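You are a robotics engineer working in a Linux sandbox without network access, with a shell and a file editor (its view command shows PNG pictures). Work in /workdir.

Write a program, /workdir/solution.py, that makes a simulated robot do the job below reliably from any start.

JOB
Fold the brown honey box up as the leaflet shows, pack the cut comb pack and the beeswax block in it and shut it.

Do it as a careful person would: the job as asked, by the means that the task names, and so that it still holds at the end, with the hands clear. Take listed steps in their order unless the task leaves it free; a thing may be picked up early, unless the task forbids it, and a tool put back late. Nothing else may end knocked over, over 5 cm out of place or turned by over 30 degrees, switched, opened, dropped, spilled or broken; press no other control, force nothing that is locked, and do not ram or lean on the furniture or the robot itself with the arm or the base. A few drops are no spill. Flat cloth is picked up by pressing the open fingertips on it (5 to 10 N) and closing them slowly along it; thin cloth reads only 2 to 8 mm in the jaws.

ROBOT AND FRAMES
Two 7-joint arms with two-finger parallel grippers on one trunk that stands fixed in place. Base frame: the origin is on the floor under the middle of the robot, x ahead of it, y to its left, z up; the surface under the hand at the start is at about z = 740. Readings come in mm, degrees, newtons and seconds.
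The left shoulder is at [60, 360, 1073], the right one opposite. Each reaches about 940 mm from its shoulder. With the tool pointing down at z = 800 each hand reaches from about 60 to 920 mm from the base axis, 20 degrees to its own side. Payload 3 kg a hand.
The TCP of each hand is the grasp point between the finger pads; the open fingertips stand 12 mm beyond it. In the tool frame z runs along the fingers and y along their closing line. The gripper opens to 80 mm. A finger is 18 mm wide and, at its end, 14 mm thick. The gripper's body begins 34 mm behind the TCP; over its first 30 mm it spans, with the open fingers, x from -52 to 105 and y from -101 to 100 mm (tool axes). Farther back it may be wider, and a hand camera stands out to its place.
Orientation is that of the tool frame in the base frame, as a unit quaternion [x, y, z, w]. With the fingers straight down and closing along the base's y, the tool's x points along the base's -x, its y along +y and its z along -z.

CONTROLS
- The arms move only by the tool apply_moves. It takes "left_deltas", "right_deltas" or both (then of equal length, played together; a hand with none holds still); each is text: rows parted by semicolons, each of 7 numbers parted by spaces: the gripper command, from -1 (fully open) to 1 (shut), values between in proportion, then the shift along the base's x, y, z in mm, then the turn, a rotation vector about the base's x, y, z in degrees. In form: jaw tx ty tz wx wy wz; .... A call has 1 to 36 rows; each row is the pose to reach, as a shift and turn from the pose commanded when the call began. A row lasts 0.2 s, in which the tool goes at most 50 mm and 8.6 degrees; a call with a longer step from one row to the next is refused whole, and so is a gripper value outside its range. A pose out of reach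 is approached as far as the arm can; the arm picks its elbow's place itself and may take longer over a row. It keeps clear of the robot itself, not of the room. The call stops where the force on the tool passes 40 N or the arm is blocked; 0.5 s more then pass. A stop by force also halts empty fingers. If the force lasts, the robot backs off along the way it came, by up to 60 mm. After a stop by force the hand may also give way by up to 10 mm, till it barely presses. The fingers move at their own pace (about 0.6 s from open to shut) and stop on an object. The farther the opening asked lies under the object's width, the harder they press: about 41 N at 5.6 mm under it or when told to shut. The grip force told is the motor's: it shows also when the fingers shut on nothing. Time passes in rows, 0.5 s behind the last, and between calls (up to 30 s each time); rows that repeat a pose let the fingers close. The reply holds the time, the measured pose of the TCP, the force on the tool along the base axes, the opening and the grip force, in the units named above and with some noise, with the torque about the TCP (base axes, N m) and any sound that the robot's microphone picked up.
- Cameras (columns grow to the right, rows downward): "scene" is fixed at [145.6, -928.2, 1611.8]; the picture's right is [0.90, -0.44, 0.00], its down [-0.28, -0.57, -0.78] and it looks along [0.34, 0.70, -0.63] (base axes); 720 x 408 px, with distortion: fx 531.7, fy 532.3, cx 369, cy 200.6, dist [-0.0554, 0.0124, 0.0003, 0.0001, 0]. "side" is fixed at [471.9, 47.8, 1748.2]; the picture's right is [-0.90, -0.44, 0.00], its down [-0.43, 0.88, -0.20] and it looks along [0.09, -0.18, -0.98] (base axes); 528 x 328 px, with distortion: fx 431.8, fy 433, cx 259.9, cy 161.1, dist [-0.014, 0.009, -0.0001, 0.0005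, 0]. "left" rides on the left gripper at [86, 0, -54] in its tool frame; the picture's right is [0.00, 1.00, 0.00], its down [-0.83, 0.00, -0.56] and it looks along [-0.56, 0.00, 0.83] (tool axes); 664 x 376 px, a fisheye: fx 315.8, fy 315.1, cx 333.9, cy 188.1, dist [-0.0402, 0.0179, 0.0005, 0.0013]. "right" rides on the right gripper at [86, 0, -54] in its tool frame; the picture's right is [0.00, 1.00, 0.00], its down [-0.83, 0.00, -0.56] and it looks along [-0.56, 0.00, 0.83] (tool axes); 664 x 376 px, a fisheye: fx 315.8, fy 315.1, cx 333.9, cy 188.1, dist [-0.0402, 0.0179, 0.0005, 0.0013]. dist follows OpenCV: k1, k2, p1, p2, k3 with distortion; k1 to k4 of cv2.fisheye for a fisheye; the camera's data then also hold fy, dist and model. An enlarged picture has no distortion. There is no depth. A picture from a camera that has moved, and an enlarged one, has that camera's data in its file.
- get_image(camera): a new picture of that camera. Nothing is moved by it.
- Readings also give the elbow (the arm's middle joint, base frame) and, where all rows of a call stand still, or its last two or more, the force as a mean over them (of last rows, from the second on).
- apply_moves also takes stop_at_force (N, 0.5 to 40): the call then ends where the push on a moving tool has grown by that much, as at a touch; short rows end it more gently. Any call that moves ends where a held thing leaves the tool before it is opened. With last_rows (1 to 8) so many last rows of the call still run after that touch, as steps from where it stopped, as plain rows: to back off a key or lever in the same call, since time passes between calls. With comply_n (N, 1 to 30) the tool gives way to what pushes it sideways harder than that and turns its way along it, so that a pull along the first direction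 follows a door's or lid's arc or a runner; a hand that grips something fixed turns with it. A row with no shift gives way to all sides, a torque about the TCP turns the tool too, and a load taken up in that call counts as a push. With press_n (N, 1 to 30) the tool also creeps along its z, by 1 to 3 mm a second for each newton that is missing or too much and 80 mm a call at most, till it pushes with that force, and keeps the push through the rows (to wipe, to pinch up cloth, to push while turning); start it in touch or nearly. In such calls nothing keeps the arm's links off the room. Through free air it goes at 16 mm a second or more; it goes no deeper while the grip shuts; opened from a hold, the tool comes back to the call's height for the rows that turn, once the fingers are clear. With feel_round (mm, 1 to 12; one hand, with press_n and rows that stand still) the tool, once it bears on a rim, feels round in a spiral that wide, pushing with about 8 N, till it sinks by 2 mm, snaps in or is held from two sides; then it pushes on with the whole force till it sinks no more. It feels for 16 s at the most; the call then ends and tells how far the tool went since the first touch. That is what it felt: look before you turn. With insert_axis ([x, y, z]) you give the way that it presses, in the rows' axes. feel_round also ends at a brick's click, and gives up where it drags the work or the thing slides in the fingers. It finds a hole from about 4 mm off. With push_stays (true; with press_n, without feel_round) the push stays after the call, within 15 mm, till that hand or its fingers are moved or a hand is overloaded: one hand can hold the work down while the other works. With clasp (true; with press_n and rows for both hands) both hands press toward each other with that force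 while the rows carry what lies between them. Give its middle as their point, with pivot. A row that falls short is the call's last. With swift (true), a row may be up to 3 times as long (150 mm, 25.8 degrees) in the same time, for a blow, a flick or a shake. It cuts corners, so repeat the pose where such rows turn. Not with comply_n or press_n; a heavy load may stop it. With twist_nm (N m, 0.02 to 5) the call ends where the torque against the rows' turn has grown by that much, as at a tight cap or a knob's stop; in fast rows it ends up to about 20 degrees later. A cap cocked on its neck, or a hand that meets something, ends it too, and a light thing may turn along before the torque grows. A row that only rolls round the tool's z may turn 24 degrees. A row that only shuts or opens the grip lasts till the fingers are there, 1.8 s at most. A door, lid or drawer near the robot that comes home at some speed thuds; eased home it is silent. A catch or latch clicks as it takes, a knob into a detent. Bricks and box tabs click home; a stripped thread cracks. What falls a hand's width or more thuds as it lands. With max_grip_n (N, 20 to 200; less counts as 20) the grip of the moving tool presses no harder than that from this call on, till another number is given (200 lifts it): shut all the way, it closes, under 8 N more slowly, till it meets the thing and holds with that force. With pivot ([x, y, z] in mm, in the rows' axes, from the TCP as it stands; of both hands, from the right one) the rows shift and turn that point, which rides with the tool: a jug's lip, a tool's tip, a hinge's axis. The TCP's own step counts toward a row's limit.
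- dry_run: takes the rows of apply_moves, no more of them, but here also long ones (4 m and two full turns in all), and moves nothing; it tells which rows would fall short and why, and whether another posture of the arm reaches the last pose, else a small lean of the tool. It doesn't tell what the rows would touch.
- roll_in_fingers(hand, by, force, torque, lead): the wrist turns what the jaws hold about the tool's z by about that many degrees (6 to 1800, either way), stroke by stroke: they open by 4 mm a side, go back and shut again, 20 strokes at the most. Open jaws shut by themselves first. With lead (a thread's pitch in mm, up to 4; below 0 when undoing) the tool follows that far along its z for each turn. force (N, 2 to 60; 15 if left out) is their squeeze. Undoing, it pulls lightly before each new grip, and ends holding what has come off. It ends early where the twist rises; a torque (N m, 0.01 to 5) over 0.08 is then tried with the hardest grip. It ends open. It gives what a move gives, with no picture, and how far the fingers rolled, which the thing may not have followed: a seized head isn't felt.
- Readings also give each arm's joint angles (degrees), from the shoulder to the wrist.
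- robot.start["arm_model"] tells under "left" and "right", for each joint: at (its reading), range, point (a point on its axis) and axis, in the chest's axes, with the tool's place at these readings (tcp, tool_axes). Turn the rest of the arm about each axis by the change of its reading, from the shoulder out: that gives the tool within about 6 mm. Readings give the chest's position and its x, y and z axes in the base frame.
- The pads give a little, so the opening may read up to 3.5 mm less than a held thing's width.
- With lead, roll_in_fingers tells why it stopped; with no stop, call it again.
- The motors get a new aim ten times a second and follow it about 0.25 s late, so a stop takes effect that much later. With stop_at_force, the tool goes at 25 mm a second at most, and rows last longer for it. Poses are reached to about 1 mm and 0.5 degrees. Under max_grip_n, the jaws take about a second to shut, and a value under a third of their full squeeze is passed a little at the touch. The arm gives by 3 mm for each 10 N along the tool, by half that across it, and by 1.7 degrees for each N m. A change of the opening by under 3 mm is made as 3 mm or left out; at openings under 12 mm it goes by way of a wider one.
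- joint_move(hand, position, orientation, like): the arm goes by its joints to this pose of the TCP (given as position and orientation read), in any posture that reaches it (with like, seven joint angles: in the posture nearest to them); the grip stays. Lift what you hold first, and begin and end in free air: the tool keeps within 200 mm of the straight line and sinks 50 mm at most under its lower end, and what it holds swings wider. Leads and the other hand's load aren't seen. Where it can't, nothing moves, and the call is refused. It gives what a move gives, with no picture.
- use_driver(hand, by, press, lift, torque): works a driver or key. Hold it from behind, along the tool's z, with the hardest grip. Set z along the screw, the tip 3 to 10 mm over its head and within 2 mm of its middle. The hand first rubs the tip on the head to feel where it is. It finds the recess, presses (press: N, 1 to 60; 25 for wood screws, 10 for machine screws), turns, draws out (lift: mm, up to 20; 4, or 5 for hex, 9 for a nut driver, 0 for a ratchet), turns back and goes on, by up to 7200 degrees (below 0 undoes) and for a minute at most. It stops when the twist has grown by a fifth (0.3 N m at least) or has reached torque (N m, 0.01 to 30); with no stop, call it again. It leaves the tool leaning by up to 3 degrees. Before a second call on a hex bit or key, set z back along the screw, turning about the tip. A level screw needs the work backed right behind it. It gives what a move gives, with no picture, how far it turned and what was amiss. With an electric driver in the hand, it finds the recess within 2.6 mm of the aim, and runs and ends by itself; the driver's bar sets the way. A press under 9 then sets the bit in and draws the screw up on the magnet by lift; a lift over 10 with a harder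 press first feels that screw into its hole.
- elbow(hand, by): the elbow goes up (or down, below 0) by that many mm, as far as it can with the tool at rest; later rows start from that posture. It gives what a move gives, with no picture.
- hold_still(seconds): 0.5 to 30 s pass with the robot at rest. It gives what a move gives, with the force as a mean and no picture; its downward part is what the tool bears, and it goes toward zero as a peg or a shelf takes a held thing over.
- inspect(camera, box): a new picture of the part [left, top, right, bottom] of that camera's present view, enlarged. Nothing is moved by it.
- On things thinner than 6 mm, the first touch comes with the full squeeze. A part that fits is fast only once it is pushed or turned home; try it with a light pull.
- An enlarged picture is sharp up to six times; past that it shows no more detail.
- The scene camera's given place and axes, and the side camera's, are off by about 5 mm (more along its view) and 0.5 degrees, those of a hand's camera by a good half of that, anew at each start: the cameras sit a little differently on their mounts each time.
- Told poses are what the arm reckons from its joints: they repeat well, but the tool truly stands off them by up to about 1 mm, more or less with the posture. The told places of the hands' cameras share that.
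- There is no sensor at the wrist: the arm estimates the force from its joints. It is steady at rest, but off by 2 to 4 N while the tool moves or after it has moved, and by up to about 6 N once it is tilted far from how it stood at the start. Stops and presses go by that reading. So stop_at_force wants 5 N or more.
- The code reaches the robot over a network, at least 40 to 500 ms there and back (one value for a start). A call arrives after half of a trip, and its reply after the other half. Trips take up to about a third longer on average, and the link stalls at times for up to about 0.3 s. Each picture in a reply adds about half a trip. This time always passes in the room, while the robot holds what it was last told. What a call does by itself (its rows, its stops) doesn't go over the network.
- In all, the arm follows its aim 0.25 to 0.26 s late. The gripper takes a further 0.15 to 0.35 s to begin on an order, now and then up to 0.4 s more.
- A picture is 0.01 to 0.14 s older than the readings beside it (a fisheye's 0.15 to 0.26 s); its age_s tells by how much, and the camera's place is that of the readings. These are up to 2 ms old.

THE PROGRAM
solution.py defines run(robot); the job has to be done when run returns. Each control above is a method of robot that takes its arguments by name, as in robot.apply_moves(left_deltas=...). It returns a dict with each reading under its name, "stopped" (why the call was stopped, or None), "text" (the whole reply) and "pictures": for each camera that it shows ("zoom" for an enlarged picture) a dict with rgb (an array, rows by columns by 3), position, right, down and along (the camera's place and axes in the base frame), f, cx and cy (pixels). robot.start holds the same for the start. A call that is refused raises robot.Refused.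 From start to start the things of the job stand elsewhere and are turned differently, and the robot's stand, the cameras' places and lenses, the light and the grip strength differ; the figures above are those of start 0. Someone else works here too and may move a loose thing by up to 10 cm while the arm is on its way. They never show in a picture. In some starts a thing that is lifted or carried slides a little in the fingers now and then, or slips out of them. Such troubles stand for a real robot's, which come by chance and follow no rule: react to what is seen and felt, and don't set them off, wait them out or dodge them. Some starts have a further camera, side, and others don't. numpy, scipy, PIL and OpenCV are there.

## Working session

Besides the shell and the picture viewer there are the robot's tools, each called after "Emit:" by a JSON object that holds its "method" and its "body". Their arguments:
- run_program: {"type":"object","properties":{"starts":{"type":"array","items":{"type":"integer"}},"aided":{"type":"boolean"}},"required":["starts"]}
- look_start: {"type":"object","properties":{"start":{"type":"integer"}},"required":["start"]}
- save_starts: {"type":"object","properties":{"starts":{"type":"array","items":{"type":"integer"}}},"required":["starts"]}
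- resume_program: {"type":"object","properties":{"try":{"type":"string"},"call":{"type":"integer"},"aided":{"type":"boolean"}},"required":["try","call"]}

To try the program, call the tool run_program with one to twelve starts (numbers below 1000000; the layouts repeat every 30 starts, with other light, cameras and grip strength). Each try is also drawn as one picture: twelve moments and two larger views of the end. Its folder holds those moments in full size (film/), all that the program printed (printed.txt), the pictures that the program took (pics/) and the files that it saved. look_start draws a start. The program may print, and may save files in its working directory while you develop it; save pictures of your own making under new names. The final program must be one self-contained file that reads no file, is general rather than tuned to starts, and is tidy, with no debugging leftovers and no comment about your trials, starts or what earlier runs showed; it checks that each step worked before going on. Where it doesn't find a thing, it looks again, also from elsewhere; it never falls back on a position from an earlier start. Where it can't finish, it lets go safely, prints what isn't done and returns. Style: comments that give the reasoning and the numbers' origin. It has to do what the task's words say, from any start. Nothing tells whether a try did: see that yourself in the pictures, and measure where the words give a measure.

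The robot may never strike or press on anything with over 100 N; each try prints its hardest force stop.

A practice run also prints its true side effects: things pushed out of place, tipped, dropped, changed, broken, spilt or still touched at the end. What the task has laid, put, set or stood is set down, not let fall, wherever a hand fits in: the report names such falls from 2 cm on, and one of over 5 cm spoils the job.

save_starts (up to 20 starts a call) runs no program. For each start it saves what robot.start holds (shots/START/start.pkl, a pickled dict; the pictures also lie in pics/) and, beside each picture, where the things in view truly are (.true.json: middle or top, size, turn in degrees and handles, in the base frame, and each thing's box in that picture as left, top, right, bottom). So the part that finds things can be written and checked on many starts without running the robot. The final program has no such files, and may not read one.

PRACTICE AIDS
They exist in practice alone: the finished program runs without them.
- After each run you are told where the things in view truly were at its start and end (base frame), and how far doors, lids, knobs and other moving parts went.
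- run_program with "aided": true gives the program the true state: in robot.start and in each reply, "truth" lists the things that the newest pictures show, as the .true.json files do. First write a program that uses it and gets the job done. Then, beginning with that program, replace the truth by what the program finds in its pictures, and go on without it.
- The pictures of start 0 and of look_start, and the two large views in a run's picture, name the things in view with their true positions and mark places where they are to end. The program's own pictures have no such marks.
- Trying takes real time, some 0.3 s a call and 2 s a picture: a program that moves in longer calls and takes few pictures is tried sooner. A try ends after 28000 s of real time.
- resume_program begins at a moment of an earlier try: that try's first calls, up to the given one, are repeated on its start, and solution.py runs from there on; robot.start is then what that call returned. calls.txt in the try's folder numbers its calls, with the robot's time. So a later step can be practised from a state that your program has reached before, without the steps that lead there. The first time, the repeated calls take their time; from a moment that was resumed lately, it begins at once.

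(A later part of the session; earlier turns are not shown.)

```bash
cd /workdir; cat src/d_fold.py
```

```text
# ---------------------------------------------------------------------------------------------- folding

def spring_back(angle):
    """Where a crease comes to rest after it was held at an angle for some seconds (measured on this card)."""
    return 0.6 * (angle - 14) + 5


class Crease:
    """A crease lying on the table, and the hand poses that curl the panel beyond it up.

    No finger gets under flat card. So the inner finger pins the card some way back from the crease, the outer
    pad grips the panel's cut edge by friction, and the hand rolls about the inner finger while it closes."""

    def __init__(self, box, x, y, outward, azimuth, width):
        self.hinge, self.outward, self.width = box.point(x, y), box.vector(*outward), width
        self.upright = box.tool(azimuth)
        # Seen from well behind the crease, each degree moves the panel's edge by most of a millimetre.
        self.lookout = viewpoint(self.hinge - 140 * self.outward, box.yaw + azimuth, 260, -5)

    def tips(self, out, z, gap):
        """Upright hand with the outer pad that far out from the crease."""
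        return self.hinge + (out - gap / 2) * self.outward + (z + TIP) * UP, self.upright, gap

    def pose(self, roll, gap, back, z, asked=None):
        """Hand rolled about the inner fingertip's outer edge, which stands back from the crease at height z."""
        rolled = turn(np.cross(self.outward, UP), roll)
        pivot = self.hinge - back * self.outward + z * UP
        return (pivot + rolled @ ((FINGER + gap / 2) * self.outward + TIP * UP), rolled @ self.upright,
                gap if asked is None else asked)

    def gap_at(self, angle, roll, back):
        """The opening at which the outer pad just touches the panel's edge."""
        return np.dot([self.width, CARD / 2], cs(angle - roll)) + back * cs(roll)[0] - FINGER

    def curl(self, first, last, back, most_roll):
        """(angle, roll, gap) along a stroke. The edge keeps its spot on the pad until the roll reaches its limit,
        then slides up it; once the panel has passed the finger's direction, the fingertip pushes on its face."""
        spot = max(self.width * cs(first)[1] - 1, 0)
        for angle in steps(first, last, 3):
            if angle > 90 + most_roll:
                cos, sin = cs(angle)
                radius = back * cs(most_roll)[1]
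                x, z = back + radius * cos + CARD / 2 * sin, radius * sin - CARD / 2 * (cos + 1)
                yield angle, np.degrees(np.arctan2(z, x)), np.hypot(x, z) - FINGER
            else:
                roll = most_roll if angle >= 100 else min(most_roll, brentq(
                    lambda r: self.width * cs(angle - r)[1] - back * cs(r)[1] - spot, -20, 60))
                yield angle, roll, self.gap_at(angle, roll, back)


PIN_Z = -8.0    # aimed height of the pinning finger: 11 mm under the card's top, which gives 20 to 25 N


class Folder(Porter):
    """The folds of the leaflet."""

    def bite(self, hand, crease, angle, back):
        """Pins the card and squeezes the panel's edge with 10 to 20 N. Returns the opening asked and the roll."""
        gap = crease.gap_at(angle, 0, back)
        # The outer tip skims the table, the inner one hovers, and the pad nudges the card into line.
        # Fingers that slide while they press would set off the force stop.
        skim = -np.degrees(6.5 / (gap + 2 * FINGER))
        self.move(hand, crease.tips(45, 110, gap), *(crease.pose(skim, gap, back - 5, z) for z in (50, 12)))
        self.move(hand, crease.pose(skim, gap, back - 5, 5.3), mm=1.2)
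        crease.hinge = crease.hinge - 3.5 * crease.outward
        self.move(hand, crease.pose(skim, gap, back, 5.3), mm=1.5)
        roll = -np.degrees(1.45 / gap) if angle < 4 else -0.5      # keeps the pad down past a flat edge
        self.move(hand, crease.pose(roll, gap, back, 0.5), crease.pose(roll, gap, back, PIN_Z + 2), mm=1.5)
        crease.hinge = crease.hinge + np.clip((self.arms.push(hand) - 18) * GIVE, -2, 3) * UP
        self.move(hand, crease.pose(roll, gap, back, PIN_Z), mm=1.5)
        for asked in (gap - 5.5, gap - 9):
            self.move(hand, crease.pose(roll, gap, back, PIN_Z, asked))
            if self.arms.grip(hand) > 6:
                break
        return asked, roll

    def stroke(self, hand, crease, angle, last, back, most_roll, hold=3):
        """Curls a panel from its present angle up to last, holds it there and lets it spring back."""
        if angle < 60:
            asked, first_roll = self.bite(hand, crease, angle, back)
        else:   # a standing panel is simply pushed over
            self.move(hand, crease.tips(40, 110, 70), crease.pose(0, 70, back, 70),
                      *(crease.pose(20, 62, back, z) for z in (20, 6)))
            self.move(hand, crease.pose(20, 62, back, -5), mm=1.5)
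            asked, first_roll, angle = 62, 0, min(angle, 80)
        path = list(crease.curl(angle, last, back, most_roll))
        forth = []
        for reached, roll, gap in path:
            wanted = gap - np.interp(reached, [40, 90], [5.5, 1.5])     # less squeeze once the edge has to slide
            z = PIN_Z - np.interp(roll, [0, 6], [0, 1.5]) + np.interp(reached, [30, 60], [0, 2.5])
            forth.append(crease.pose(roll + first_roll * np.clip(1 - roll / 5, 0, 1), gap, back, z,
                                     asked if reached < 25 and wanted > asked - 2 else min(asked, wanted)))
        self.move(hand, *forth)
        self.wait(hold)
        if last > 90:   # let go while bent this far, the panel would fling the whole card along
            self.move(hand, *(crease.pose(max(roll, 20), gap, back, -5)
                              for reached, roll, gap in path[::-2] if reached > spring_back(last) - 8))
        end = self.arms.aim[hand]
        self.move(hand, shifted(end, 18 * UP), mm=3)
        self.move(hand, shifted(end, 50 * UP + 12 * crease.outward, 80), crease.tips(45, 110, 80))

    # Step 2: the sides.

    def side_crease(self, sign, azimuth):
        return Crease(self.box, sign * HALF_X, 0, (sign, 0), azimuth, WALL)

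    def lift_side(self, sign, azimuth=-90):
        """Curls a side up until its edge stands above the pads, so that the fingers can close on it."""
        name = SIDE_NAMES[sign] + " side"

        def recheck():
            self.look("right", name, at=self.side_crease(sign, azimuth).lookout)

        def act():
            # From flat the pad holds only the edge's lowest millimetres, so a short stroke comes first.
            last, back, hold = (32, 30, 0.5) if self.state[name] < 6 else (75, 44, 3)
            self.stroke("right", self.side_crease(sign, azimuth), self.state[name], last, back, 31, hold)
            self.state[name] = spring_back(last)
            recheck()

        recheck()
        self.repeat(f"lifting the {name}", lambda: self.state[name] > 32, act, recheck, tries=7)

    def clamp_side(self, sign, azimuth):
        """Shuts the fingers on a raised side, just above the bottom, which sets it upright and makes it a handle."""
        crease = self.side_crease(sign, azimuth)
        self.move("right", crease.tips(42, 100, 80), crease.tips(42, 9, 80))
        self.move("right", crease.tips(42, 3.8, 80), mm=1.5)
        self.move("right", *2 * [crease.tips(2, 3.8, 0)], max_grip_n=20)
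        if not 1.5 < self.arms.gap("right") < 6:
            raise Trouble("the side is not between the fingers")
        self.move("right", crease.tips(2, 7, 0), mm=1.5)    # so that the inner finger does not drag the card on opening

    def release_side(self, sign, azimuth):
        name = SIDE_NAMES[sign] + " side"
        self.move("right", shifted(self.arms.aim["right"], 0, gap=80), max_grip_n=200)
        self.move("right", shifted(self.arms.aim["right"], 90 * UP))
        self.state[name] = spring_back(90)
        self.look("right", name, at=self.side_crease(sign, azimuth).lookout)

    def bring_blank(self, work):
        """Raises one side and slides the blank by it to the work place, lid to the left."""
        sign = min((1, -1), key=lambda s: self.box.point(s * HALF_X, 0) @ [1, 0.3, 0])    # away from the leaflet
        name = SIDE_NAMES[sign] + " side"

        def grip_azimuth():
            # A turn beyond the wrist's range begins with the hand the other way round and takes two grips.
            return -90 if -125 < wrap(self.box.yaw) < 105 else 90 - 360 * (wrap(self.box.yaw) > 0)

        def act():
            azimuth = grip_azimuth()
            self.lift_side(sign, azimuth)
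            self.clamp_side(sign, azimuth)
            yaw, middle = wrap(self.box.yaw), self.box.point(0, MIDDLE)[:2]
            last_yaw = 0 if azimuth == -90 else yaw - 75 * np.sign(yaw)
            end = work.point(0, MIDDLE)[:2]
            swing_x = min(end[0], self.far - SWEEP - 25) if abs(yaw) > 10 else end[0]
            stations = [(min(swing_x, middle[0]), middle[1], yaw), (swing_x, end[1], yaw),
                        *((swing_x, end[1], angle) for angle in steps(yaw, last_yaw, 6))]
            if last_yaw == 0:
                stations.append((*end, 0))
            path = []
            for x, y, angle in stations:
                place = Frame(*Frame(x, y, angle).point(0, -MIDDLE)[:2], angle)
                path.append(place.tip(sign * (HALF_X + 2), 0, 7, azimuth))
            self.move("right", *path, mm=25)
            self.state.update(x=place.origin[0], y=place.origin[1], yaw=last_yaw)
            self.release_side(sign, azimuth)

        self.move("left", AWAY["left"])
        self.repeat("bringing the blank to the work place",
                    lambda: np.linalg.norm(self.box.origin - work.origin) < 20 and abs(wrap(self.box.yaw)) < 6,
                    act, lambda: self.look("right", name, at=self.side_crease(sign, grip_azimuth()).lookout), tries=5)
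        return sign

    def fold_side(self, sign):
        """Bends a side far over the bottom, so that it springs back to upright."""
        name = SIDE_NAMES[sign] + " side"
        last = 160

        def act():
            nonlocal last
            if self.state[name] < 45:
                self.lift_side(sign)
                self.clamp_side(sign, -90)
                self.release_side(sign, -90)
            crease = self.side_crease(sign, -90)

            def pushing(angle):     # the fingertip on the side's outer face, 35 mm from the crease
                cos, sin = cs(angle)
                return crease.tips(35 * cos + CARD / 2 * sin, 35 * sin + CARD / 2 * (1 - cos), 60)

            self.move("right", crease.tips(42, 100, 60))
            self.hold_down("left", 130)
            self.move("right", crease.tips(42, 12, 60))
            self.move("right", *(crease.tips(out, z, 60) for out, z in ((28, 20), (15, 29), (2, 35))),
                      *map(pushing, steps(90, last, 4)), mm=5)
            self.wait(5)
            self.move("right", *map(pushing, steps(last, 85, 10)), crease.tips(20, 35, 60), crease.tips(20, 70, 60), mm=8)
            self.lift_off("left")
            self.state[name] = 88
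            for ear in ("front ear", "back ear"):   # they meet the flat walls and are bent back a little
                self.state[f"{SIDE_NAMES[sign]} {ear}"] = -10
            self.look_over("right", 10, name)
            last = min(172, last + (90 - self.state[name]) / 0.6)

        self.repeat(f"folding the {name}", lambda: self.state[name] > 84, act, lambda: self.look_over("right", 10, name))

    # Step 3: the ears.

    def lift_front_edge(self):
        """Raises the far end of the front wall for a finger to get under; once the ears are in, the hand has no room."""
        def crease():
            return Crease(self.box, 0, ROLL_Y, (0, -1), -180, 45)

        def recheck():
            self.look("right", "inner wall", at=crease().lookout)

        def act():
            angle = self.state["inner wall"]
            self.stroke("right", crease(), angle if angle > 4 else 0, 60 if angle < 10 else 70, 38, 31)
            self.state["inner wall"] = spring_back(55)
            recheck()

        recheck()
        self.repeat("lifting the front edge", lambda: self.state["inner wall"] > 20, act, recheck, tries=5)

    def fold_ears(self, end):
        """Sweeps both ears of one end (-1 front, 1 back) in to 145 degrees, while the other hand pins the other end."""
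        hand, holder, length, part = ("right", "left", 56, "front ear") if end < 0 else ("left", "right", 49, "back ear")
        names = {sign: f"{side} {part}" for sign, side in SIDE_NAMES.items()}

        def pushing(sign, angle):
            cos, sin = cs(angle)
            if angle <= 90:
                # With the pad's corner, low down: a push high up would tip the side and wedge the ear on the card.
                radius = length - 20
                x, z, gap = 77 - radius * sin + CARD / 2 * cos - 22, 7, 44
            else:   # with the back of the shut fingers, which are 20 mm thick at the ear's top
                radius = length - np.interp(angle, [91, 120], [28, 16])
                x, z, gap = np.interp(angle, [90, 150], [79, 82]) - radius * sin + CARD / 2 * cos - 20, 16, 0
            y = EAR_Y + radius * cos + CARD / 2 * sin + CORNER + 0.5
            return self.box.tip(sign * x, end * y, z, 90 * OUTWARD[hand], gap=gap)

        def recheck():
            self.look_over(hand, 10 * end, *names.values())

        def act():
            self.move(hand, self.box.tip(0, end * 100, 120, 90 * OUTWARD[hand], gap=44))
            self.hold_down(holder, -end * 130)
            for sign, name in names.items():
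                if self.state[name] > 65:
                    continue
                first = self.state[name] - 22
                self.move(hand, *(shifted(pushing(sign, first), z * UP, 44) for z in (60, 4)), mm=25)
                self.move(hand, *(pushing(sign, angle) for angle in (first, *steps(first, 90, 15), 91, 105, 120, 132, 145)), mm=5)
                self.wait(4)
                # Back along the arc: rising with the ear still pressing on them, the fingers would pull the side open.
                clear = shifted(pushing(sign, 91), self.box.vector(0, end * 9))
                self.move(hand, *(pushing(sign, angle) for angle in (132, 120, 105)), clear, shifted(clear, 50 * UP), mm=10)
                self.state[name] = spring_back(145)
            self.lift_off(holder)
            recheck()

        self.move(holder, REST[holder])
        recheck()
        self.repeat(f"folding the {part}s", lambda: min(self.state[name] for name in names.values()) > 65, act, recheck)
        self.move(hand, REST[hand])

    # Steps 4 and 5: the double front wall.

    def raise_front(self):
        """Gets under the front edge with the shut fingers and sweeps the wall up and its end over the ears."""
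        box = self.box

        def pushing(y, z, lean):
            return box.tip(0, y, z, -90, lean, 0, corner=-1)

        self.move("right", pushing(-170, 90, 10), pushing(-170, 12, 14), mm=25)
        self.move("left", *(box.tip(0, 42, z, 90, 12, 50) for z in (80, 12)), mm=25)
        self.move("left", box.tip(0, 42, -4, 90, 12), mm=1.3)
        self.move("right", *(pushing(*step) for step in (
            (-155, 10, 14), (-143, 16, 14), (-130, 30, 16), (-112, 48, 20), (-90, 58, 22), (-62, 63, 22),
            (-42, 62, 22), (-28, 55, 20), (-20, 46, 18))), mm=5)
        self.wait(6)
        self.move("right", pushing(-35, 70, 20), pushing(-80, 90, 20), pushing(-120, 100, 10), mm=8)
        self.lift_off("left", 85)
        self.state.update({"front wall": 60, "wall top": 26, "inner wall": 28})

    def lock_front(self):
        """Rolls the inner wall down between the fingers and presses its tabs into the slots. True if both click."""
        box = self.box

        def pinch(y, z, tilt, gap, asked=None, lean=0):
            # y and z place the lower edge of the pad inside the box; tilt leans the hand back over the outer one.
            rotation = turn(box.vector(1, 0), tilt) @ box.tool(-180, lean)
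            middle = box.point(0, *([y, z] - gap / 2 * cs(tilt)))
            return middle - TIP * rotation[:, 2], rotation, gap if asked is None else asked

        self.move("right", pinch(-110, 130, 0, 40))
        self.hold_down("left", 160)
        self.move("right", pinch(-105, 66, 30, 40))
        self.move("right", *(pinch(*step) for step in ((-70, 68, 30, 40), (-50, 68, 30, 40), (-35, 66, 30, 40))), mm=4)
        for step in ((-27, 61, 28, 40), (-24, 51, 22, 40), (-24, 42, 17, 40), (-25, 33, 13, 40), (-30, 25, 8, 34),
                     (-36, 19, 5, 28), (-45, 14, 2, 19), (-50, 17, 0, 13, 12)):
            self.move("right", pinch(*step), mm=3)
        # Leaning sideways brings the palm onto the wall's top, while the pads keep the tabs over their slots.
        self.move("right", pinch(-50, 17, 0, 13, 12, -20), deg=4)
        for z in (12, 10, 8, 6):
            self.move("right", pinch(-50, z, 0, 13, 12, -20), mm=1)
            if self.arms.push("right") > 12:
                break
        position, rotation, _ = pinch(-53.3, z, 0, 9.5, lean=-20)
        heard = self.move("right", (position, rotation, 0), max_grip_n=20)
        for step in range(1, 7):
            heard += self.move("right", (position - 0.5 * step * UP, turn(box.vector(0, 1), 2 * step) @ rotation, 0), deg=1)
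            if self.arms.push("right") > 27:
                break
        heard += self.move("right", shifted(self.arms.aim["right"], 0, gap=20), max_grip_n=200)
        heard += self.move("right", pinch(-43, 25, 0, 30, lean=-30), pinch(-43, 90, 0, 30), mm=10)
        self.lift_off("left")
        self.state.update({"front wall": 90, "wall top": 82, "inner wall": 98})
        return heard.count("click") >= 2

    def fold_front(self):
        clicked = False

        def recheck():
            self.look_over("right", -20, "front wall")

        def act():
            nonlocal clicked
            if self.state["front wall"] < 40:
                self.raise_front()
            else:
                clicked = self.lock_front()
            recheck()
            if self.state["front wall"] < 80 and self.state["wall top"] > 60:   # the wall has unrolled again
                self.state.update({"wall top": 30, "inner wall": 65})
                recheck()

        self.repeat("locking the front wall", lambda: clicked and self.state["front wall"] > 84, act, recheck, tries=5)

    # Step 7: the lid's wings and flap.

    def fold_lid_part(self, name, goal, least):
        """Creases a wing or the flap, with the lid lying on the table, so that it comes to rest near goal."""
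        last = (goal - 5) / 0.6 + (10 if name != "flap" else 11)

        def crease():
            if name == "flap":
                return Crease(self.box, 0, FLAP_Y, (0, 1), 180, 34)
            sign = 1 if name == "right wing" else -1
            return Crease(self.box, sign * WING_X, 172, (sign, 0), 90, 35)

        def recheck():
            self.look("left", name, at=crease().lookout)

        def act():
            nonlocal last
            angle = self.state[name]
            if angle < 12:
                self.stroke("left", crease(), angle if angle > 5 else 0, 42, 34, 30, 0.5)
                self.state[name] = spring_back(42)
                recheck()
                return
            # On the wings the hand stays close and flat, or its body would push the other wing down.
            self.stroke("left", crease(), angle, last, *((52, 30) if name == "flap" else (46, 26)), hold=4)
            self.state[name] = goal
            recheck()
            last = min(164, last + max(goal - self.state[name], 0) / 0.6)

        recheck()
        self.repeat(f"folding the {name}", lambda: self.state[name] > least, act, recheck, tries=6)
```

```bash
cd /workdir; cat src/e_shut.py; cat dev/log.py; cat tools/lg.sh
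```

```text
# ---------------------------------------------------------------------------------------------- lid and packing

class Packer(Folder):
    """Raises the lid, packs the goods and shuts the box."""

    def front_hold(self, z):
        """The right fingertips over the front wall, the hand leaning well away from the lid's path."""
        return self.box.tip(0, -58, z, -90, 44, 40, corner=1)

    def hold_front(self):
        self.move("right", self.front_hold(100), self.front_hold(51))
        self.move("right", self.front_hold(41), mm=1.3)

    def behind_lid(self, y, z, lean):
        return self.box.tip(0, y, z, 90, lean, 0, corner=-1)

    def pushing_lid(self, angle):
        """The shut left fingers on the lid's outside, with the lid at that angle to the table (180 is shut).

        The back wall is the softer crease and takes four fifths of the turn until it meets the ears."""
        lean = np.interp(angle, [20, 45, 100, 150], [25, 35, 30, 40])
        hinge = [HALF_Y, CARD / 2] + WALL * cs(min(90, 0.82 * angle))
        outside = cs(angle - 90)
        if angle < 90 - lean:   # the lid's far edge rides on the fingers' back
            tip = hinge + LID * cs(angle) - np.interp(angle, [15, 45], [22, 38]) * cs(90 - lean)
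        else:                   # past square to the fingers, their other edge is the one that touches
            tip = hinge + np.interp(angle, [55, 110], [75, 70]) * cs(angle)
            tip += outside * 2 * CORNER * max(cs(angle + lean - 180)[1] * (angle > 180 - lean), 0)
        return self.behind_lid(*(tip + CARD / 2 * outside), lean)

    def start_back_wall(self):
        """Lifts the lid by a wing, as one stiff piece with the back wall, so that the lower crease gives first."""
        box = self.box

        def handle(angle, height=17, gap=None):
            raised = turn(box.vector(1, 0), angle)
            rotation = raised @ box.tool(90, 28)
            tips = box.point(0, HALF_Y, CARD / 2) + raised @ box.vector(WING_X, WALL + 62, height)
            return tips - TIP * rotation[:, 2], rotation, gap

        self.move("left", handle(0, 90, 30))
        self.hold_front()
        self.move("left", handle(0), mm=8)
        self.move("left", handle(0, gap=0), max_grip_n=40)
        self.move("left", *map(handle, steps(0, 48, 3)))    # any higher and the arms would meet
        self.wait(1)
        self.move("left", *map(handle, steps(48, 18, 4)))
        self.move("left", handle(18, gap=25), max_grip_n=200)
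        self.move("left", handle(18, 70), mm=8)
        self.move("left", self.behind_lid(290, 150, 20))
        self.move("right", self.front_hold(100), mm=15)
        self.state["back wall"] = 17

    def stand_back_wall(self):
        """Pushes the lid up from behind until the back wall stands against the ears; it springs back to half way."""
        self.move("left", self.behind_lid(290, 100, 20))
        self.hold_front()
        self.move("left", self.behind_lid(255, 18, 24), self.pushing_lid(15), mm=10)
        self.move("left", *map(self.pushing_lid, (30, 45, 55, 65, 80, 95, 110)), mm=4)
        self.wait(1)
        self.move("left", *map(self.pushing_lid, (95, 80, 65, 55, 45)), self.behind_lid(240, 80, 25),
                  self.behind_lid(290, 150, 20), mm=10)
        self.move("right", self.front_hold(100), mm=15)
        self.state.update({"back wall": 44, "lid": 6})

    def fold_back_wall(self):
        def recheck():
            self.move("left", REST["left"])
            self.look_over("right", 50, "back wall")

        def act():
            if self.state["back wall"] < 12:
                self.start_back_wall()
            else:
                self.stand_back_wall()
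            recheck()

        self.repeat("raising the back wall", lambda: self.state["back wall"] > 35, act, recheck, tries=4)

    def in_box(self, name):
        """Where one of the goods lies in the box, as X, Y and turn from along Y; None if it is not there."""
        box = self.box
        view = self.view("right", viewpoint(box.point(0, 10), box.yaw - 90, 260, -20))
        self.match([view], [])
        place = find_block(name, [view], CARD)
        if place is None or np.any(np.abs(self.box.local(place.origin)[:2]) > [HALF_X, HALF_Y]):
            return None
        return (*self.box.local(place.origin)[:2], wrap(place.yaw - self.box.yaw - 90, 180))

    def put_in(self, name, place, x, z):
        """Takes one of the goods over the front wall and lets go at X = x with the fingertips at height z."""
        place = self.grasp("right", name, place)
        box = self.box
        low, high = GRIP_Z + 12, GRIP_Z + 52
        self.carry("right", name, place.tip(0, 0, low, 0), place.tip(-110, 0, low, 0), box.tip(x, -150, low, -90))
        self.carry("right", name, box.tip(x, -125, high, -90), box.tip(x, 4, high, -90), mm=25)
        self.carry("right", name, box.tip(x, 4, z + 5, -90), mm=6)
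        self.move("right", box.tip(x, 4, z, -90), mm=1.5)
        self.move("right", box.tip(x, 4, z, -90, gap=self.arms.gap("right") + 4), max_grip_n=200)
        self.move("right", box.tip(x, 4, 60, -90), mm=6)

    def pack(self, name, place, x, z):
        lying = None

        def act():
            nonlocal lying
            self.put_in(name, place, x, z)
            recheck()

        def recheck():
            nonlocal lying, place
            lying = self.in_box(name)
            if lying is None:
                place = self.locate(name)
                self.move("left", REST["left"])

        self.repeat(f"packing the {name}", lambda: lying is not None, act, recheck, tries=4)
        return lying

    def pack_goods(self, places):
        """Both lie lengthwise along Y. The walls leave the fingers no room to set the comb down far to the side,
        so it is pushed there; the wax is let go with the fingertips just over the comb, 12 mm above the bottom."""
        self.pack("comb pack", places["comb pack"], -15, GRIP_Z + CARD + 0.5)

        def pushing(x, z):
            return self.box.tip(x, 4, z, -90, gap=0)

        self.move("right", pushing(38, 90), pushing(38, 60))
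        self.move("right", pushing(38, 12), mm=8)
        self.move("right", pushing(4, 12), mm=3)
        self.move("right", pushing(12, 14), pushing(12, 100), mm=15)
        self.in_box("comb pack")
        self.pack("wax block", places["wax block"], 21, CARD + GOODS["comb pack"][2] + 1)

    def close_lid(self):
        """Step 8. The left hand swings the lid over while the right one bends the flap in behind the front wall."""
        def guiding(y, z, lean=30):
            return self.box.tip(0, y, z, -90, lean, 40, corner=-1)

        def tucking(lid, flap, radius=25):
            # The fingertips' edge on the flap's outside, never so low that the fingers meet the front wall.
            y, z = [HALF_Y, CARD / 2 + WALL] + LID * cs(lid) + radius * cs(lid + flap) + CARD / 2 * cs(lid + flap - 90)
            return guiding(y, max(z, 54.5))

        self.move("left", self.behind_lid(290, 150, 25))
        self.hold_front()
        self.move("left", self.behind_lid(240, 80, 25), self.pushing_lid(45), mm=15)
        self.move("left", *map(self.pushing_lid, (60, 75, 90, 105, 120, 135, 145)), mm=4)
        self.move("right", self.front_hold(50), guiding(-85, 64, 44), guiding(-85, 85), mm=4)
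        self.move("left", self.pushing_lid(153), mm=2)
        self.state.update({"back wall": 88, "lid": 65})
        self.match([self.view("right")], [])
        self.move("right", *(tucking(153, flap) for flap in (55, 75, 90, 106)), mm=2)
        down = ((157, 25), (161, 25), (164, 21), (167, 16))
        self.move_both({"left": [self.pushing_lid(lid) for lid, _ in down],
                        "right": [tucking(lid, 104, radius) for lid, radius in down]}, mm=1.5)
        self.move("right", guiding(-80, 58), mm=3)
        for lid in (172, 176, 179, 182, 185):
            self.move("left", self.pushing_lid(lid), mm=2)
            if self.arms.push("left") > 18:
                break
        self.wait(10)   # lets the lid's creases set
        self.move("left", shifted(self.arms.aim["left"], 10 * UP), mm=2)
        self.move_both({"left": [shifted(self.arms.aim["left"], self.box.vector(0, 40, 60))], "right": [guiding(-110, 110)]}, mm=15)
        self.state.update({"back wall": 88, "lid": 92, "flap": 87})

    def shut(self):
        def recheck():
            self.move("left", AWAY["left"])
            self.look("right", "lid", "back wall", at=viewpoint(self.box.point(0, 0, 20), self.box.yaw - 170, 260, 15))

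        def act():
            self.close_lid()
            self.wait(5)
            recheck()

        self.repeat("shutting the lid", lambda: self.state["back wall"] + self.state["lid"] > 175, act, recheck)


def run(robot):
    job = Packer(robot)
    places = {}

    def set_up():
        job.survey()
        # The hands need 165 mm of table before the box's middle and 205 mm of air behind it.
        work = Frame(min(max(470, job.near + 165), job.far - 205), -45, 0)
        for name, offset in (("wax block", 65), ("comb pack", -65)):
            places[name] = job.park(name, work.origin[0] + offset)
        places["first side"] = job.bring_blank(work)

    def fold_sides():
        job.fold_side(places["first side"])
        job.fold_side(-places["first side"])

    def fold_ears():
        job.fold_ears(1)
        job.lift_front_edge()
        job.fold_ears(-1)

    def crease_lid():
        job.move("right", REST["right"])
        for name, goal, least in (("right wing", 92, 86), ("left wing", 92, 86), ("right wing", 92, 86), ("flap", 73, 64)):
            job.fold_lid_part(name, goal, least)

    plan = [("clear the work place", set_up), ("fold the sides up", fold_sides), ("fold the ears in", fold_ears),
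            ("roll and lock the front wall", job.fold_front), ("crease the wings and the flap", crease_lid),
            ("raise the back wall", job.fold_back_wall), ("pack the goods", lambda: job.pack_goods(places)),
            ("shut the lid", job.shut)]
    try:
        while plan:
            plan[0][1]()
            plan.pop(0)
        print("The box is folded, packed and shut.")
    except Trouble as trouble:
        print(f"Stopped: {trouble}. Not done: {', '.join(name for name, _ in plan)}.")
    try:
        job.withdraw()
    except Trouble as trouble:
        print(f"The hands could not be drawn clear: {trouble}.")

# ---------------------------------------------------------------- development only
import traceback, pickle
np.set_printoptions(precision=1, suppress=True, linewidth=200)
TRUTH = {}
def note_truth(r):
    t = r.get('truth')
    if t:
        for x in (t['things'] if isinstance(t, dict) else t):
            TRUTH[x['name'].replace('brown honey box ', '') if x['name'] != 'lid' else 'jar lid'] = dict(x, t=id(t))
def true_frame(name='brown honey box'):
    t = TRUTH[name]; c = np.array(t['centre'], float); yaw = t['yaw']
    l, w = TRUTH.get('lid'), TRUTH.get('back wall')
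    if name == 'brown honey box' and l and w and l['t'] == t['t'] and abs(l['now']) < 3 and abs(w['now']) < 3:
        d = np.array(l['centre']) - c; yaw += np.clip(wrap(np.degrees(np.arctan2(-d[0], d[1])) - yaw), -.5, .5)
    return Frame(c[0], c[1], yaw)
def log(*a): open('log.txt', 'a').write(' '.join(str(x) for x in a) + '\n')
_call = Arms.call; _old = {}
def call(s, control, **k):
    r = _call(s, control, **k); note_truth(r); s.n = getattr(s, 'n', 0) + 1
    st = [f for f in traceback.extract_stack() if f.filename.endswith('solution.py') and f.name not in ('call', 'send', 'move', 'move_both', '<genexpr>', '<lambda>', 'wait')][-1]
    out = '%3d %6.1f %s:%d ' % (s.n, s.readings['time_s'], st.name, st.lineno)
    B = WORLD
    if 'brown honey box' in TRUTH:
        t = TRUTH['brown honey box']; B = true_frame(); out += 'box %.0f %.0f %.0f y%.1f t%.0f ' % (*t['centre'], B.yaw, t['tilt'])
    elif getattr(s, 'job', None) is not None and getattr(s.job, 'box', None) is not None: B = s.job.box
    for h in HANDS:
        if h + '_deltas' in k:
            p, R = s.pose(h); g = s.gap(h); a = B.local(p + R @ [0, -g / 2, TIP]); c = B.local(p + R @ [0, g / 2, TIP]); F = B.axes.T @ r[h + '_force']
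            out += '%s(%.1f %.1f %.1f)(%.1f %.1f %.1f) g%.1f f%.1f F(%.0f %.0f %.0f) ' % (h[0].upper(), *a, *c, g, s.grip(h), *F)
    if control != 'apply_moves': out += control + ' '
    for n, v in TRUTH.items():
        if 'now' in v and _old.get(n, 0) != round(v['now']): _old[n] = round(v['now']); out += '%s=%d ' % (''.join(w[0] for w in n.split()), _old[n])
    if r.get('stopped'): out += 'STOP ' + r['stopped'][:90]
    for l in r['text'].split('\n'):
        if 'heard' in l or 'out of reach' in l: out += ' ' + l[:150]
    log(out)
    if control == 'get_image' and r.get('truth'): pickle.dump((s.n, k['camera'], s.readings['time_s'], dict(TRUTH), [s.pose(h) for h in HANDS]), open('truth.pkl', 'ab'))
    return r
Arms.call = call
TN = {n: n.replace('wing', 'lid wing').replace('flap', 'lid flap') for n in CREASES}
def errs(s):
    out = 'SEE %.1f %.1f y%.1f ' % tuple(s.state[k] for k in PLACE)
    if 'brown honey box' in TRUTH:
        B = true_frame(); out += 'err(%.1f %.1f %.1f) ' % (*B.local(s.box.origin)[:2], wrap(s.box.yaw - B.yaw))
    return out + ' '.join('%s=%.0f/%s' % (''.join(w[0] for w in TN[n].split()), s.state[n], '%.0f' % TRUTH[TN[n]]['now'] if TN[n] in TRUTH else '?') for n in CREASES if abs(s.state[n]) > 2 or abs(TRUTH.get(TN[n], {}).get('now', 0)) > 2)
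_fit = fit_box; AG = []
def fit_box(*a, **k):
    r = _fit(*a, **k); AG.append('%.2f' % r[2]); return r
_match = Bench.match
def match(s, views, loose):
    AG.clear(); before = dict(s.state); r = _match(s, views, loose); log('   ', errs(s), 'ag', *AG, r)
    pickle.dump((s.arms.n, before, loose, dict(s.state), s.mounts, len(views)), open('looks.pkl', 'ab')); return r
Bench.match = match
_survey = Bench.survey
def survey(s):
    s.arms.job = s; note_truth(s.arms.robot.start); _survey(s); log('   ', errs(s), 'ag', *AG, s.mounts, 'near far', s.near, s.far)
Bench.survey = survey
_find = find_block
def find_block(name, views, floor=0.0):
    F = _find(name, views, floor); t = TRUTH.get({'comb pack': 'cut comb pack', 'wax block': 'beeswax block'}[name])
    log('    FIND', name, F and (F.origin[:2], round(F.yaw)), *(('err', F.origin[:2] - t['centre'][:2], round(wrap(F.yaw - t['yaw'], 180), 1)) if F and t else ())); return F
_run = run
def run(robot):
    try: _run(robot)
    except Exception as e: print('ERR', repr(e)[:200], [f.lineno for f in traceback.extract_tb(e.__traceback__)])
#!/bin/bash
# usage: lg.sh run first last  -> compact log
awk -v a=${2:-0} -v b=${3:-9999} '{ if ($1 ~ /^[0-9]+$/) n=$1; if (n>=a && n<=b) print }' runs/$1/log.txt | grep -v 'get_image *$' | sed -E 's/ +/ /g; s/ 74[12] y/ y/; s/ t0 / /; s/stopped in //; s/the force on the tool passed its limit//; s/\(the reading.*//' | cut -c1-${4:-200}
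```

```bash
cd /workdir; cat runs/047_start13/printed.txt; tools/lg.sh 047_start13 215 275 | grep -v 'hold_still'
```

```text
locking the front wall: stopped in row 2 (right hand): the held thing left the tool; the commanded pose is now the measured one
Stopped: the box is not to be seen. Not done: roll and lock the front wall, crease the wings and the flap, raise the back wall, pack the goods, shut the lid.
215 483.2 act:941 box 493 -42 y1.4 R(-37.4 -35.8 16.1)(-37.4 -35.8 16.1) g0.0 f29.4 F(2 -0 1) lfe=145 ls=82 
217 490.8 act:945 box 493 -42 y1.1 R(-31.3 -77.7 65.1)(-31.3 -77.7 65.1) g0.0 f29.2 F(2 -0 0) lfe=84 
218 493.5 lift_off:601 box 492 -42 y1.1 L(-104.6 373.9 229.0)(-24.6 372.2 229.4) g80.0 f0.1 F(-0 -1 -1) ls=81 
219 495.2 view:487 box 492 -42 y1.1 R(41.3 -21.8 204.3)(-38.3 -22.0 204.4) g79.6 f0.1 F(2 -1 2) 
 SEE 493.8 -41.4 y1.2 err(1.8 0.6 0.1) iw=23/24 rs=81/79 rfe=84/84 rbe=128/81 ls=81/81 lfe=84/84 lbe=84/81 ag 0.93 0.93 True
221 498.1 fold_ears:953 box 492 -42 y1.1 R(-37.2 -287.5 229.9)(-116.8 -286.5 229.5) g79.6 f0.0 F(1 1 -0) 
222 501.2 raise_front:964 box 492 -42 y1.0 R(3.0 -178.5 9.4)(3.0 -178.5 9.4) g0.0 f29.3 F(1 0 0) 
223 505.5 raise_front:965 box 492 -42 y1.1 L(-22.5 42.4 11.8)(27.5 42.5 11.9) g50.0 f0.0 F(-1 -1 -1) 
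224 508.8 raise_front:966 box 493 -42 y1.4 L(-23.1 42.4 4.2)(26.9 42.2 4.3) g50.0 f1.1 F(-5 3 18) 
225 517.2 raise_front:967 box 494 -42 y1.4 R(0.9 -40.2 54.8)(0.9 -40.2 54.8) g0.0 f29.5 F(1 -11 10) lfe=151 iw=37 wt=27 ls=78 fw=99 lbe=82 rfe=152 rs=78 
226 518.8 raise_front:967 box 494 -42 y1.4 R(1.3 -34.2 51.0)(1.3 -34.2 51.0) g0.0 f29.5 F(-3 -16 21) lfe=152 iw=23 wt=56 fw=100 rfe=151 
228 529.6 raise_front:971 box 494 -41 y1.4 R(-1.0 -129.0 98.2)(-1.0 -129.0 98.2) g0.0 f29.8 F(1 0 0) lfe=91 iw=26 wt=32 fw=58 rfe=90 
229 533.6 lift_off:601 box 494 -41 y1.0 L(-91.3 372.6 229.9)(-41.3 371.5 230.1) g50.0 f0.1 F(-1 0 -1) fw=57 lbe=81 rbe=81 
230 535.3 view:487 box 494 -41 y1.4 R(39.8 -34.3 204.4)(-39.8 -34.1 204.4) g79.6 f0.0 F(1 -1 1) 
 SEE 494.8 -40.7 y1.4 err(0.8 0.3 -0.1) fw=57/57 wt=29/32 iw=30/26 rs=80/78 rfe=84/90 rbe=128/81 ls=79/78 lfe=84/91 lbe=84/81 ag 0.99 0.99 True
232 539.1 lock_front:985 box 494 -41 y1.0 R(1.7 -150.1 129.0)(1.6 -110.5 129.0) g39.6 f0.0 F(1 -1 1) 
233 542.4 hold_down:597 box 494 -41 y1.4 L(-38.1 160.3 6.2)(41.9 159.9 6.4) g80.0 f0.1 F(0 0 -1) 
234 544.9 hold_down:598 box 494 -41 y1.4 L(-37.9 160.3 2.5)(42.1 159.9 2.7) g80.0 f0.0 F(-5 3 19) 
235 546.3 lock_front:987 box 494 -41 y1.4 R(1.4 -139.7 46.1)(1.2 -105.5 66.0) g39.6 f0.1 F(-0 -1 0) 
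236 550.6 lock_front:988 box 494 -41 y1.4 R(0.7 -70.2 46.2)(0.5 -36.1 66.1) g39.5 f0.1 F(1 -1 0) lfe=93 iw=27 wt=35 fw=88 rfe=93 
237 552.1 lock_front:991 box 494 -41 y1.4 R(0.9 -63.3 42.7)(0.7 -28.1 61.3) g39.8 f0.9 F(-1 0 2) lfe=97 iw=33 wt=39 fw=91 rfe=97 
238 553.4 lock_front:991 box 494 -41 y1.4 R(1.0 -62.6 37.9)(1.0 -25.8 52.7) g39.7 f0.4 F(-1 -5 7) iw=47 ls=80 fw=92 rfe=98 rs=80 
239 554.7 lock_front:991 box 494 -41 y1.4 R(1.7 -63.1 34.1)(1.6 -25.5 45.8) g39.4 f0.0 F(0 -3 8) lfe=96 iw=64 wt=35 fw=91 rfe=96 
240 556.0 lock_front:991 box 494 -41 y1.4 R(2.2 -64.4 28.6)(2.1 -25.8 37.8) g39.7 f0.1 F(-1 -2 11) lfe=94 iw=82 wt=31 ls=81 rfe=94 rs=81 
241 557.1 lock_front:991 box 494 -41 y1.4 R(2.1 -63.4 26.8)(2.1 -28.9 31.9) g34.9 f4.9 F(-1 0 16) lfe=92 iw=93 ls=82 fw=90 rfe=92 rs=82 
242 558.7 lock_front:991 box 494 -41 y1.4 R(2.4 -63.9 23.1)(2.3 -35.2 25.8) g28.8 f6.6 F(1 -0 15) lfe=89 iw=102 wt=37 ls=84 fw=88 rfe=89 rs=84 
243 559.8 lock_front:991 box 494 -41 y1.4 R(2.5 -63.7 20.9)(2.5 -40.5 21.7) g23.2 f18.6 F(-1 2 16) iw=108 wt=42 ls=85 fw=89 rs=85 
244 560.9 lock_front:991 box 494 -41 y1.4 R(2.5 -63.4 19.2)(2.5 -47.0 19.4) g16.4 f20.0 F(3 3 3) lfe=90 iw=114 wt=50 ls=86 rfe=90 rs=86 
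245 562.2 lock_front:993 box 494 -41 y1.4 R(1.4 -62.9 18.1)(1.4 -51.0 18.1) g11.9 f3.3 F(1 1 -1) iw=120 wt=54 ls=87 fw=90 rs=87 STOP row 2 (right hand): the held thing left the tool; the commanded pos
246 565.9 withdraw:571 box 494 -41 y1.4 L(-37.9 159.9 71.9)(42.1 159.6 71.9) g80.0 f0.0 F(0 -1 -2) 
247 567.0 withdraw:573 box 494 -41 y1.4 L(-37.8 159.8 152.1)(42.2 159.5 152.3) g80.0 f0.0 F(-1 -0 -1) wt=53 
248 570.6 withdraw:571 box 501 -51 794 y1.1 t13 R(1.7 -57.6 87.7)(1.7 -37.2 87.6) g20.4 f2.0 F(-1 -1 -2) lfe=89 iw=108 wt=45 fw=88 bw=1 rfe=89 
249 571.7 withdraw:573 box 501 -61 860 y0.8 t28 R(1.4 -47.2 167.4)(1.2 -26.6 167.3) g20.6 f2.8 F(1 0 -1) iw=107 wt=44 bw=0 
250 574.8 withdraw:574 box 385 -327 920 y90.5 t31 L(657.3 -0.7 229.6)(656.6 -80.7 229.8) g80.0 f0.0 F(-0 -0 -0) R(-3.8 -45.7 229.4)(-3.7 -25.1 229.4) g20.6 f3.7 F(-0 -1 0) 
251 577.1 view:487 box 417 -293 753 y89.0 t7 R(223.1 -115.1 203.7)(219.7 -35.1 203.8) g80.0 f0.1 F(-0 1 1) iw=70 rlw=2 wt=31 fw=57 bw=-1 rfe=88 rs=86 heard: thud
 SEE 494.8 -40.7 y1.4 err(253.6 -73.4 -87.6) fw=57/57 wt=29/31 iw=30/70 rs=80/86 rfe=84/88 rbe=128/81 ls=79/87 lfe=84/89 lbe=84/81 ag 0.00 0.00 0.00 0.00 False
253 580.2 withdraw:574 box 417 -293 753 y89.3 t7 L(622.5 44.5 229.7)(623.5 -35.5 229.7) g80.0 f0.1 F(-0 -1 -1) R(-36.3 -43.9 230.5)(-37.3 36.1 230.1) g80.0 f0.1 F(-0 -0 -0) 
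254 581.9 overview:492 box 417 -293 753 y89.3 t7 L(592.8 -36.0 299.1)(594.1 -116.0 299.3) g80.0 f0.0 F(-1 1 -0) R(-5.6 -124.0 299.7)(-6.9 -44.1 299.9) g80.0 f0.0 F(-1 1 -0) 
 SEE 494.8 -40.7 y1.4 err(253.3 -74.7 -87.9) fw=57/57 wt=29/31 iw=30/70 rs=80/86 rfe=84/88 rbe=128/81 ls=79/87 lfe=84/89 lbe=84/81 ag 0.00 0.00 0.00 0.00 False
257 585.5 overview:492 box 417 -293 753 y89.3 t7 L(512.7 42.9 299.9)(514.0 -37.1 299.9) g80.0 f0.0 F(-0 0 -1) R(73.6 -42.4 299.9)(72.3 37.6 299.9) g80.0 f0.0 F(-1 -0 1) 
 SEE 494.8 -40.7 y1.4 err(253.3 -74.7 -87.9) fw=57/57 wt=29/31 iw=30/70 rs=80/86 rfe=84/88 rbe=128/81 ls=79/87 lfe=84/89 lbe=84/81 ag 0.00 0.00 0.00 0.00 False
260 590.8 overview:492 box 417 -293 753 y89.0 t7 L(695.3 -130.7 299.4)(697.1 -210.7 299.4) g80.0 f0.1 F(-2 2 -1) R(-103.5 -225.0 299.6)(-105.3 -145.0 299.8) g80.0 f0.1 F(-1 -1 0) 
 SEE 494.8 -40.7 y1.4 err(253.6 -73.4 -87.6) fw=57/57 wt=29/31 iw=30/70 rs=80/86 rfe=84/88 rbe=128/81 ls=79/87 lfe=84/89 lbe=84/81 ag 0.00 0.00 0.00 0.00 False
263 595.7 withdraw:574 box 417 -293 753 y89.3 t7 L(622.7 44.2 229.4)(623.4 -35.8 229.4) g80.0 f0.1 F(0 0 -0) R(-36.6 -43.7 230.8)(-37.8 36.3 230.6) g80.0 f0.1 F(-2 -1 1) 
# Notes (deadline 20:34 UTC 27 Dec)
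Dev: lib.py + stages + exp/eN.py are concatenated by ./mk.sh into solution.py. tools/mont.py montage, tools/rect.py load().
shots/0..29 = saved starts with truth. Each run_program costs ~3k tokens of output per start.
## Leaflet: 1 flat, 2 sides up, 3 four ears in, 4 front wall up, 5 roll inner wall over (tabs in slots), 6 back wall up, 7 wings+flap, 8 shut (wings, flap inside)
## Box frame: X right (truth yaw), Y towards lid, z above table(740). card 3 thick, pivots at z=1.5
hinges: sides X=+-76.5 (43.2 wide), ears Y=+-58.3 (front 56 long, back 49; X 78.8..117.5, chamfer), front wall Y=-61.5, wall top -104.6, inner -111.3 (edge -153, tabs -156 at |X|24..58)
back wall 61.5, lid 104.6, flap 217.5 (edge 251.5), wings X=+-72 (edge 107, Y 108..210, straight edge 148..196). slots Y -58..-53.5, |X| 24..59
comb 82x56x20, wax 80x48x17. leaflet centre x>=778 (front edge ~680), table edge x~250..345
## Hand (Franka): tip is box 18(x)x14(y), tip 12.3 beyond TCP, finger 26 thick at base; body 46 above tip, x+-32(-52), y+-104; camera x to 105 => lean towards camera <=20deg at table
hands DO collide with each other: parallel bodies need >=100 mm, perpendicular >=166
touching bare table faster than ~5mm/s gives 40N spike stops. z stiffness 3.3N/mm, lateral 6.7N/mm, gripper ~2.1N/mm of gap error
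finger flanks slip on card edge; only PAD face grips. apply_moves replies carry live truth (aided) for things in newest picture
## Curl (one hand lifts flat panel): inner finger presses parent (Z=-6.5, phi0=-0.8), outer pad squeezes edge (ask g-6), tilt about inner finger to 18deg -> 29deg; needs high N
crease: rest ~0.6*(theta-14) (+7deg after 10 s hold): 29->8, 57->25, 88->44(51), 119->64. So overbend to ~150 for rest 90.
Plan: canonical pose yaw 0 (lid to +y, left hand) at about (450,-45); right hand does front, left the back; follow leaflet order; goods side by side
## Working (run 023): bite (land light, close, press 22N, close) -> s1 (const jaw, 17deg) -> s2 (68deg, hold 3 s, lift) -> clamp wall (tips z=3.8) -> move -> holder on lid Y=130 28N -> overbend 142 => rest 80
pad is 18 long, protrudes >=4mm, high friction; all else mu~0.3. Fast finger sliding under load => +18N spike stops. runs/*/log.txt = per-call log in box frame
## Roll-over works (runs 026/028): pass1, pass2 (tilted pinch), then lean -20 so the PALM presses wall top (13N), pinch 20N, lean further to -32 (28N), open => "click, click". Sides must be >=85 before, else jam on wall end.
resume 028_start5 call 162 = tray locked
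```

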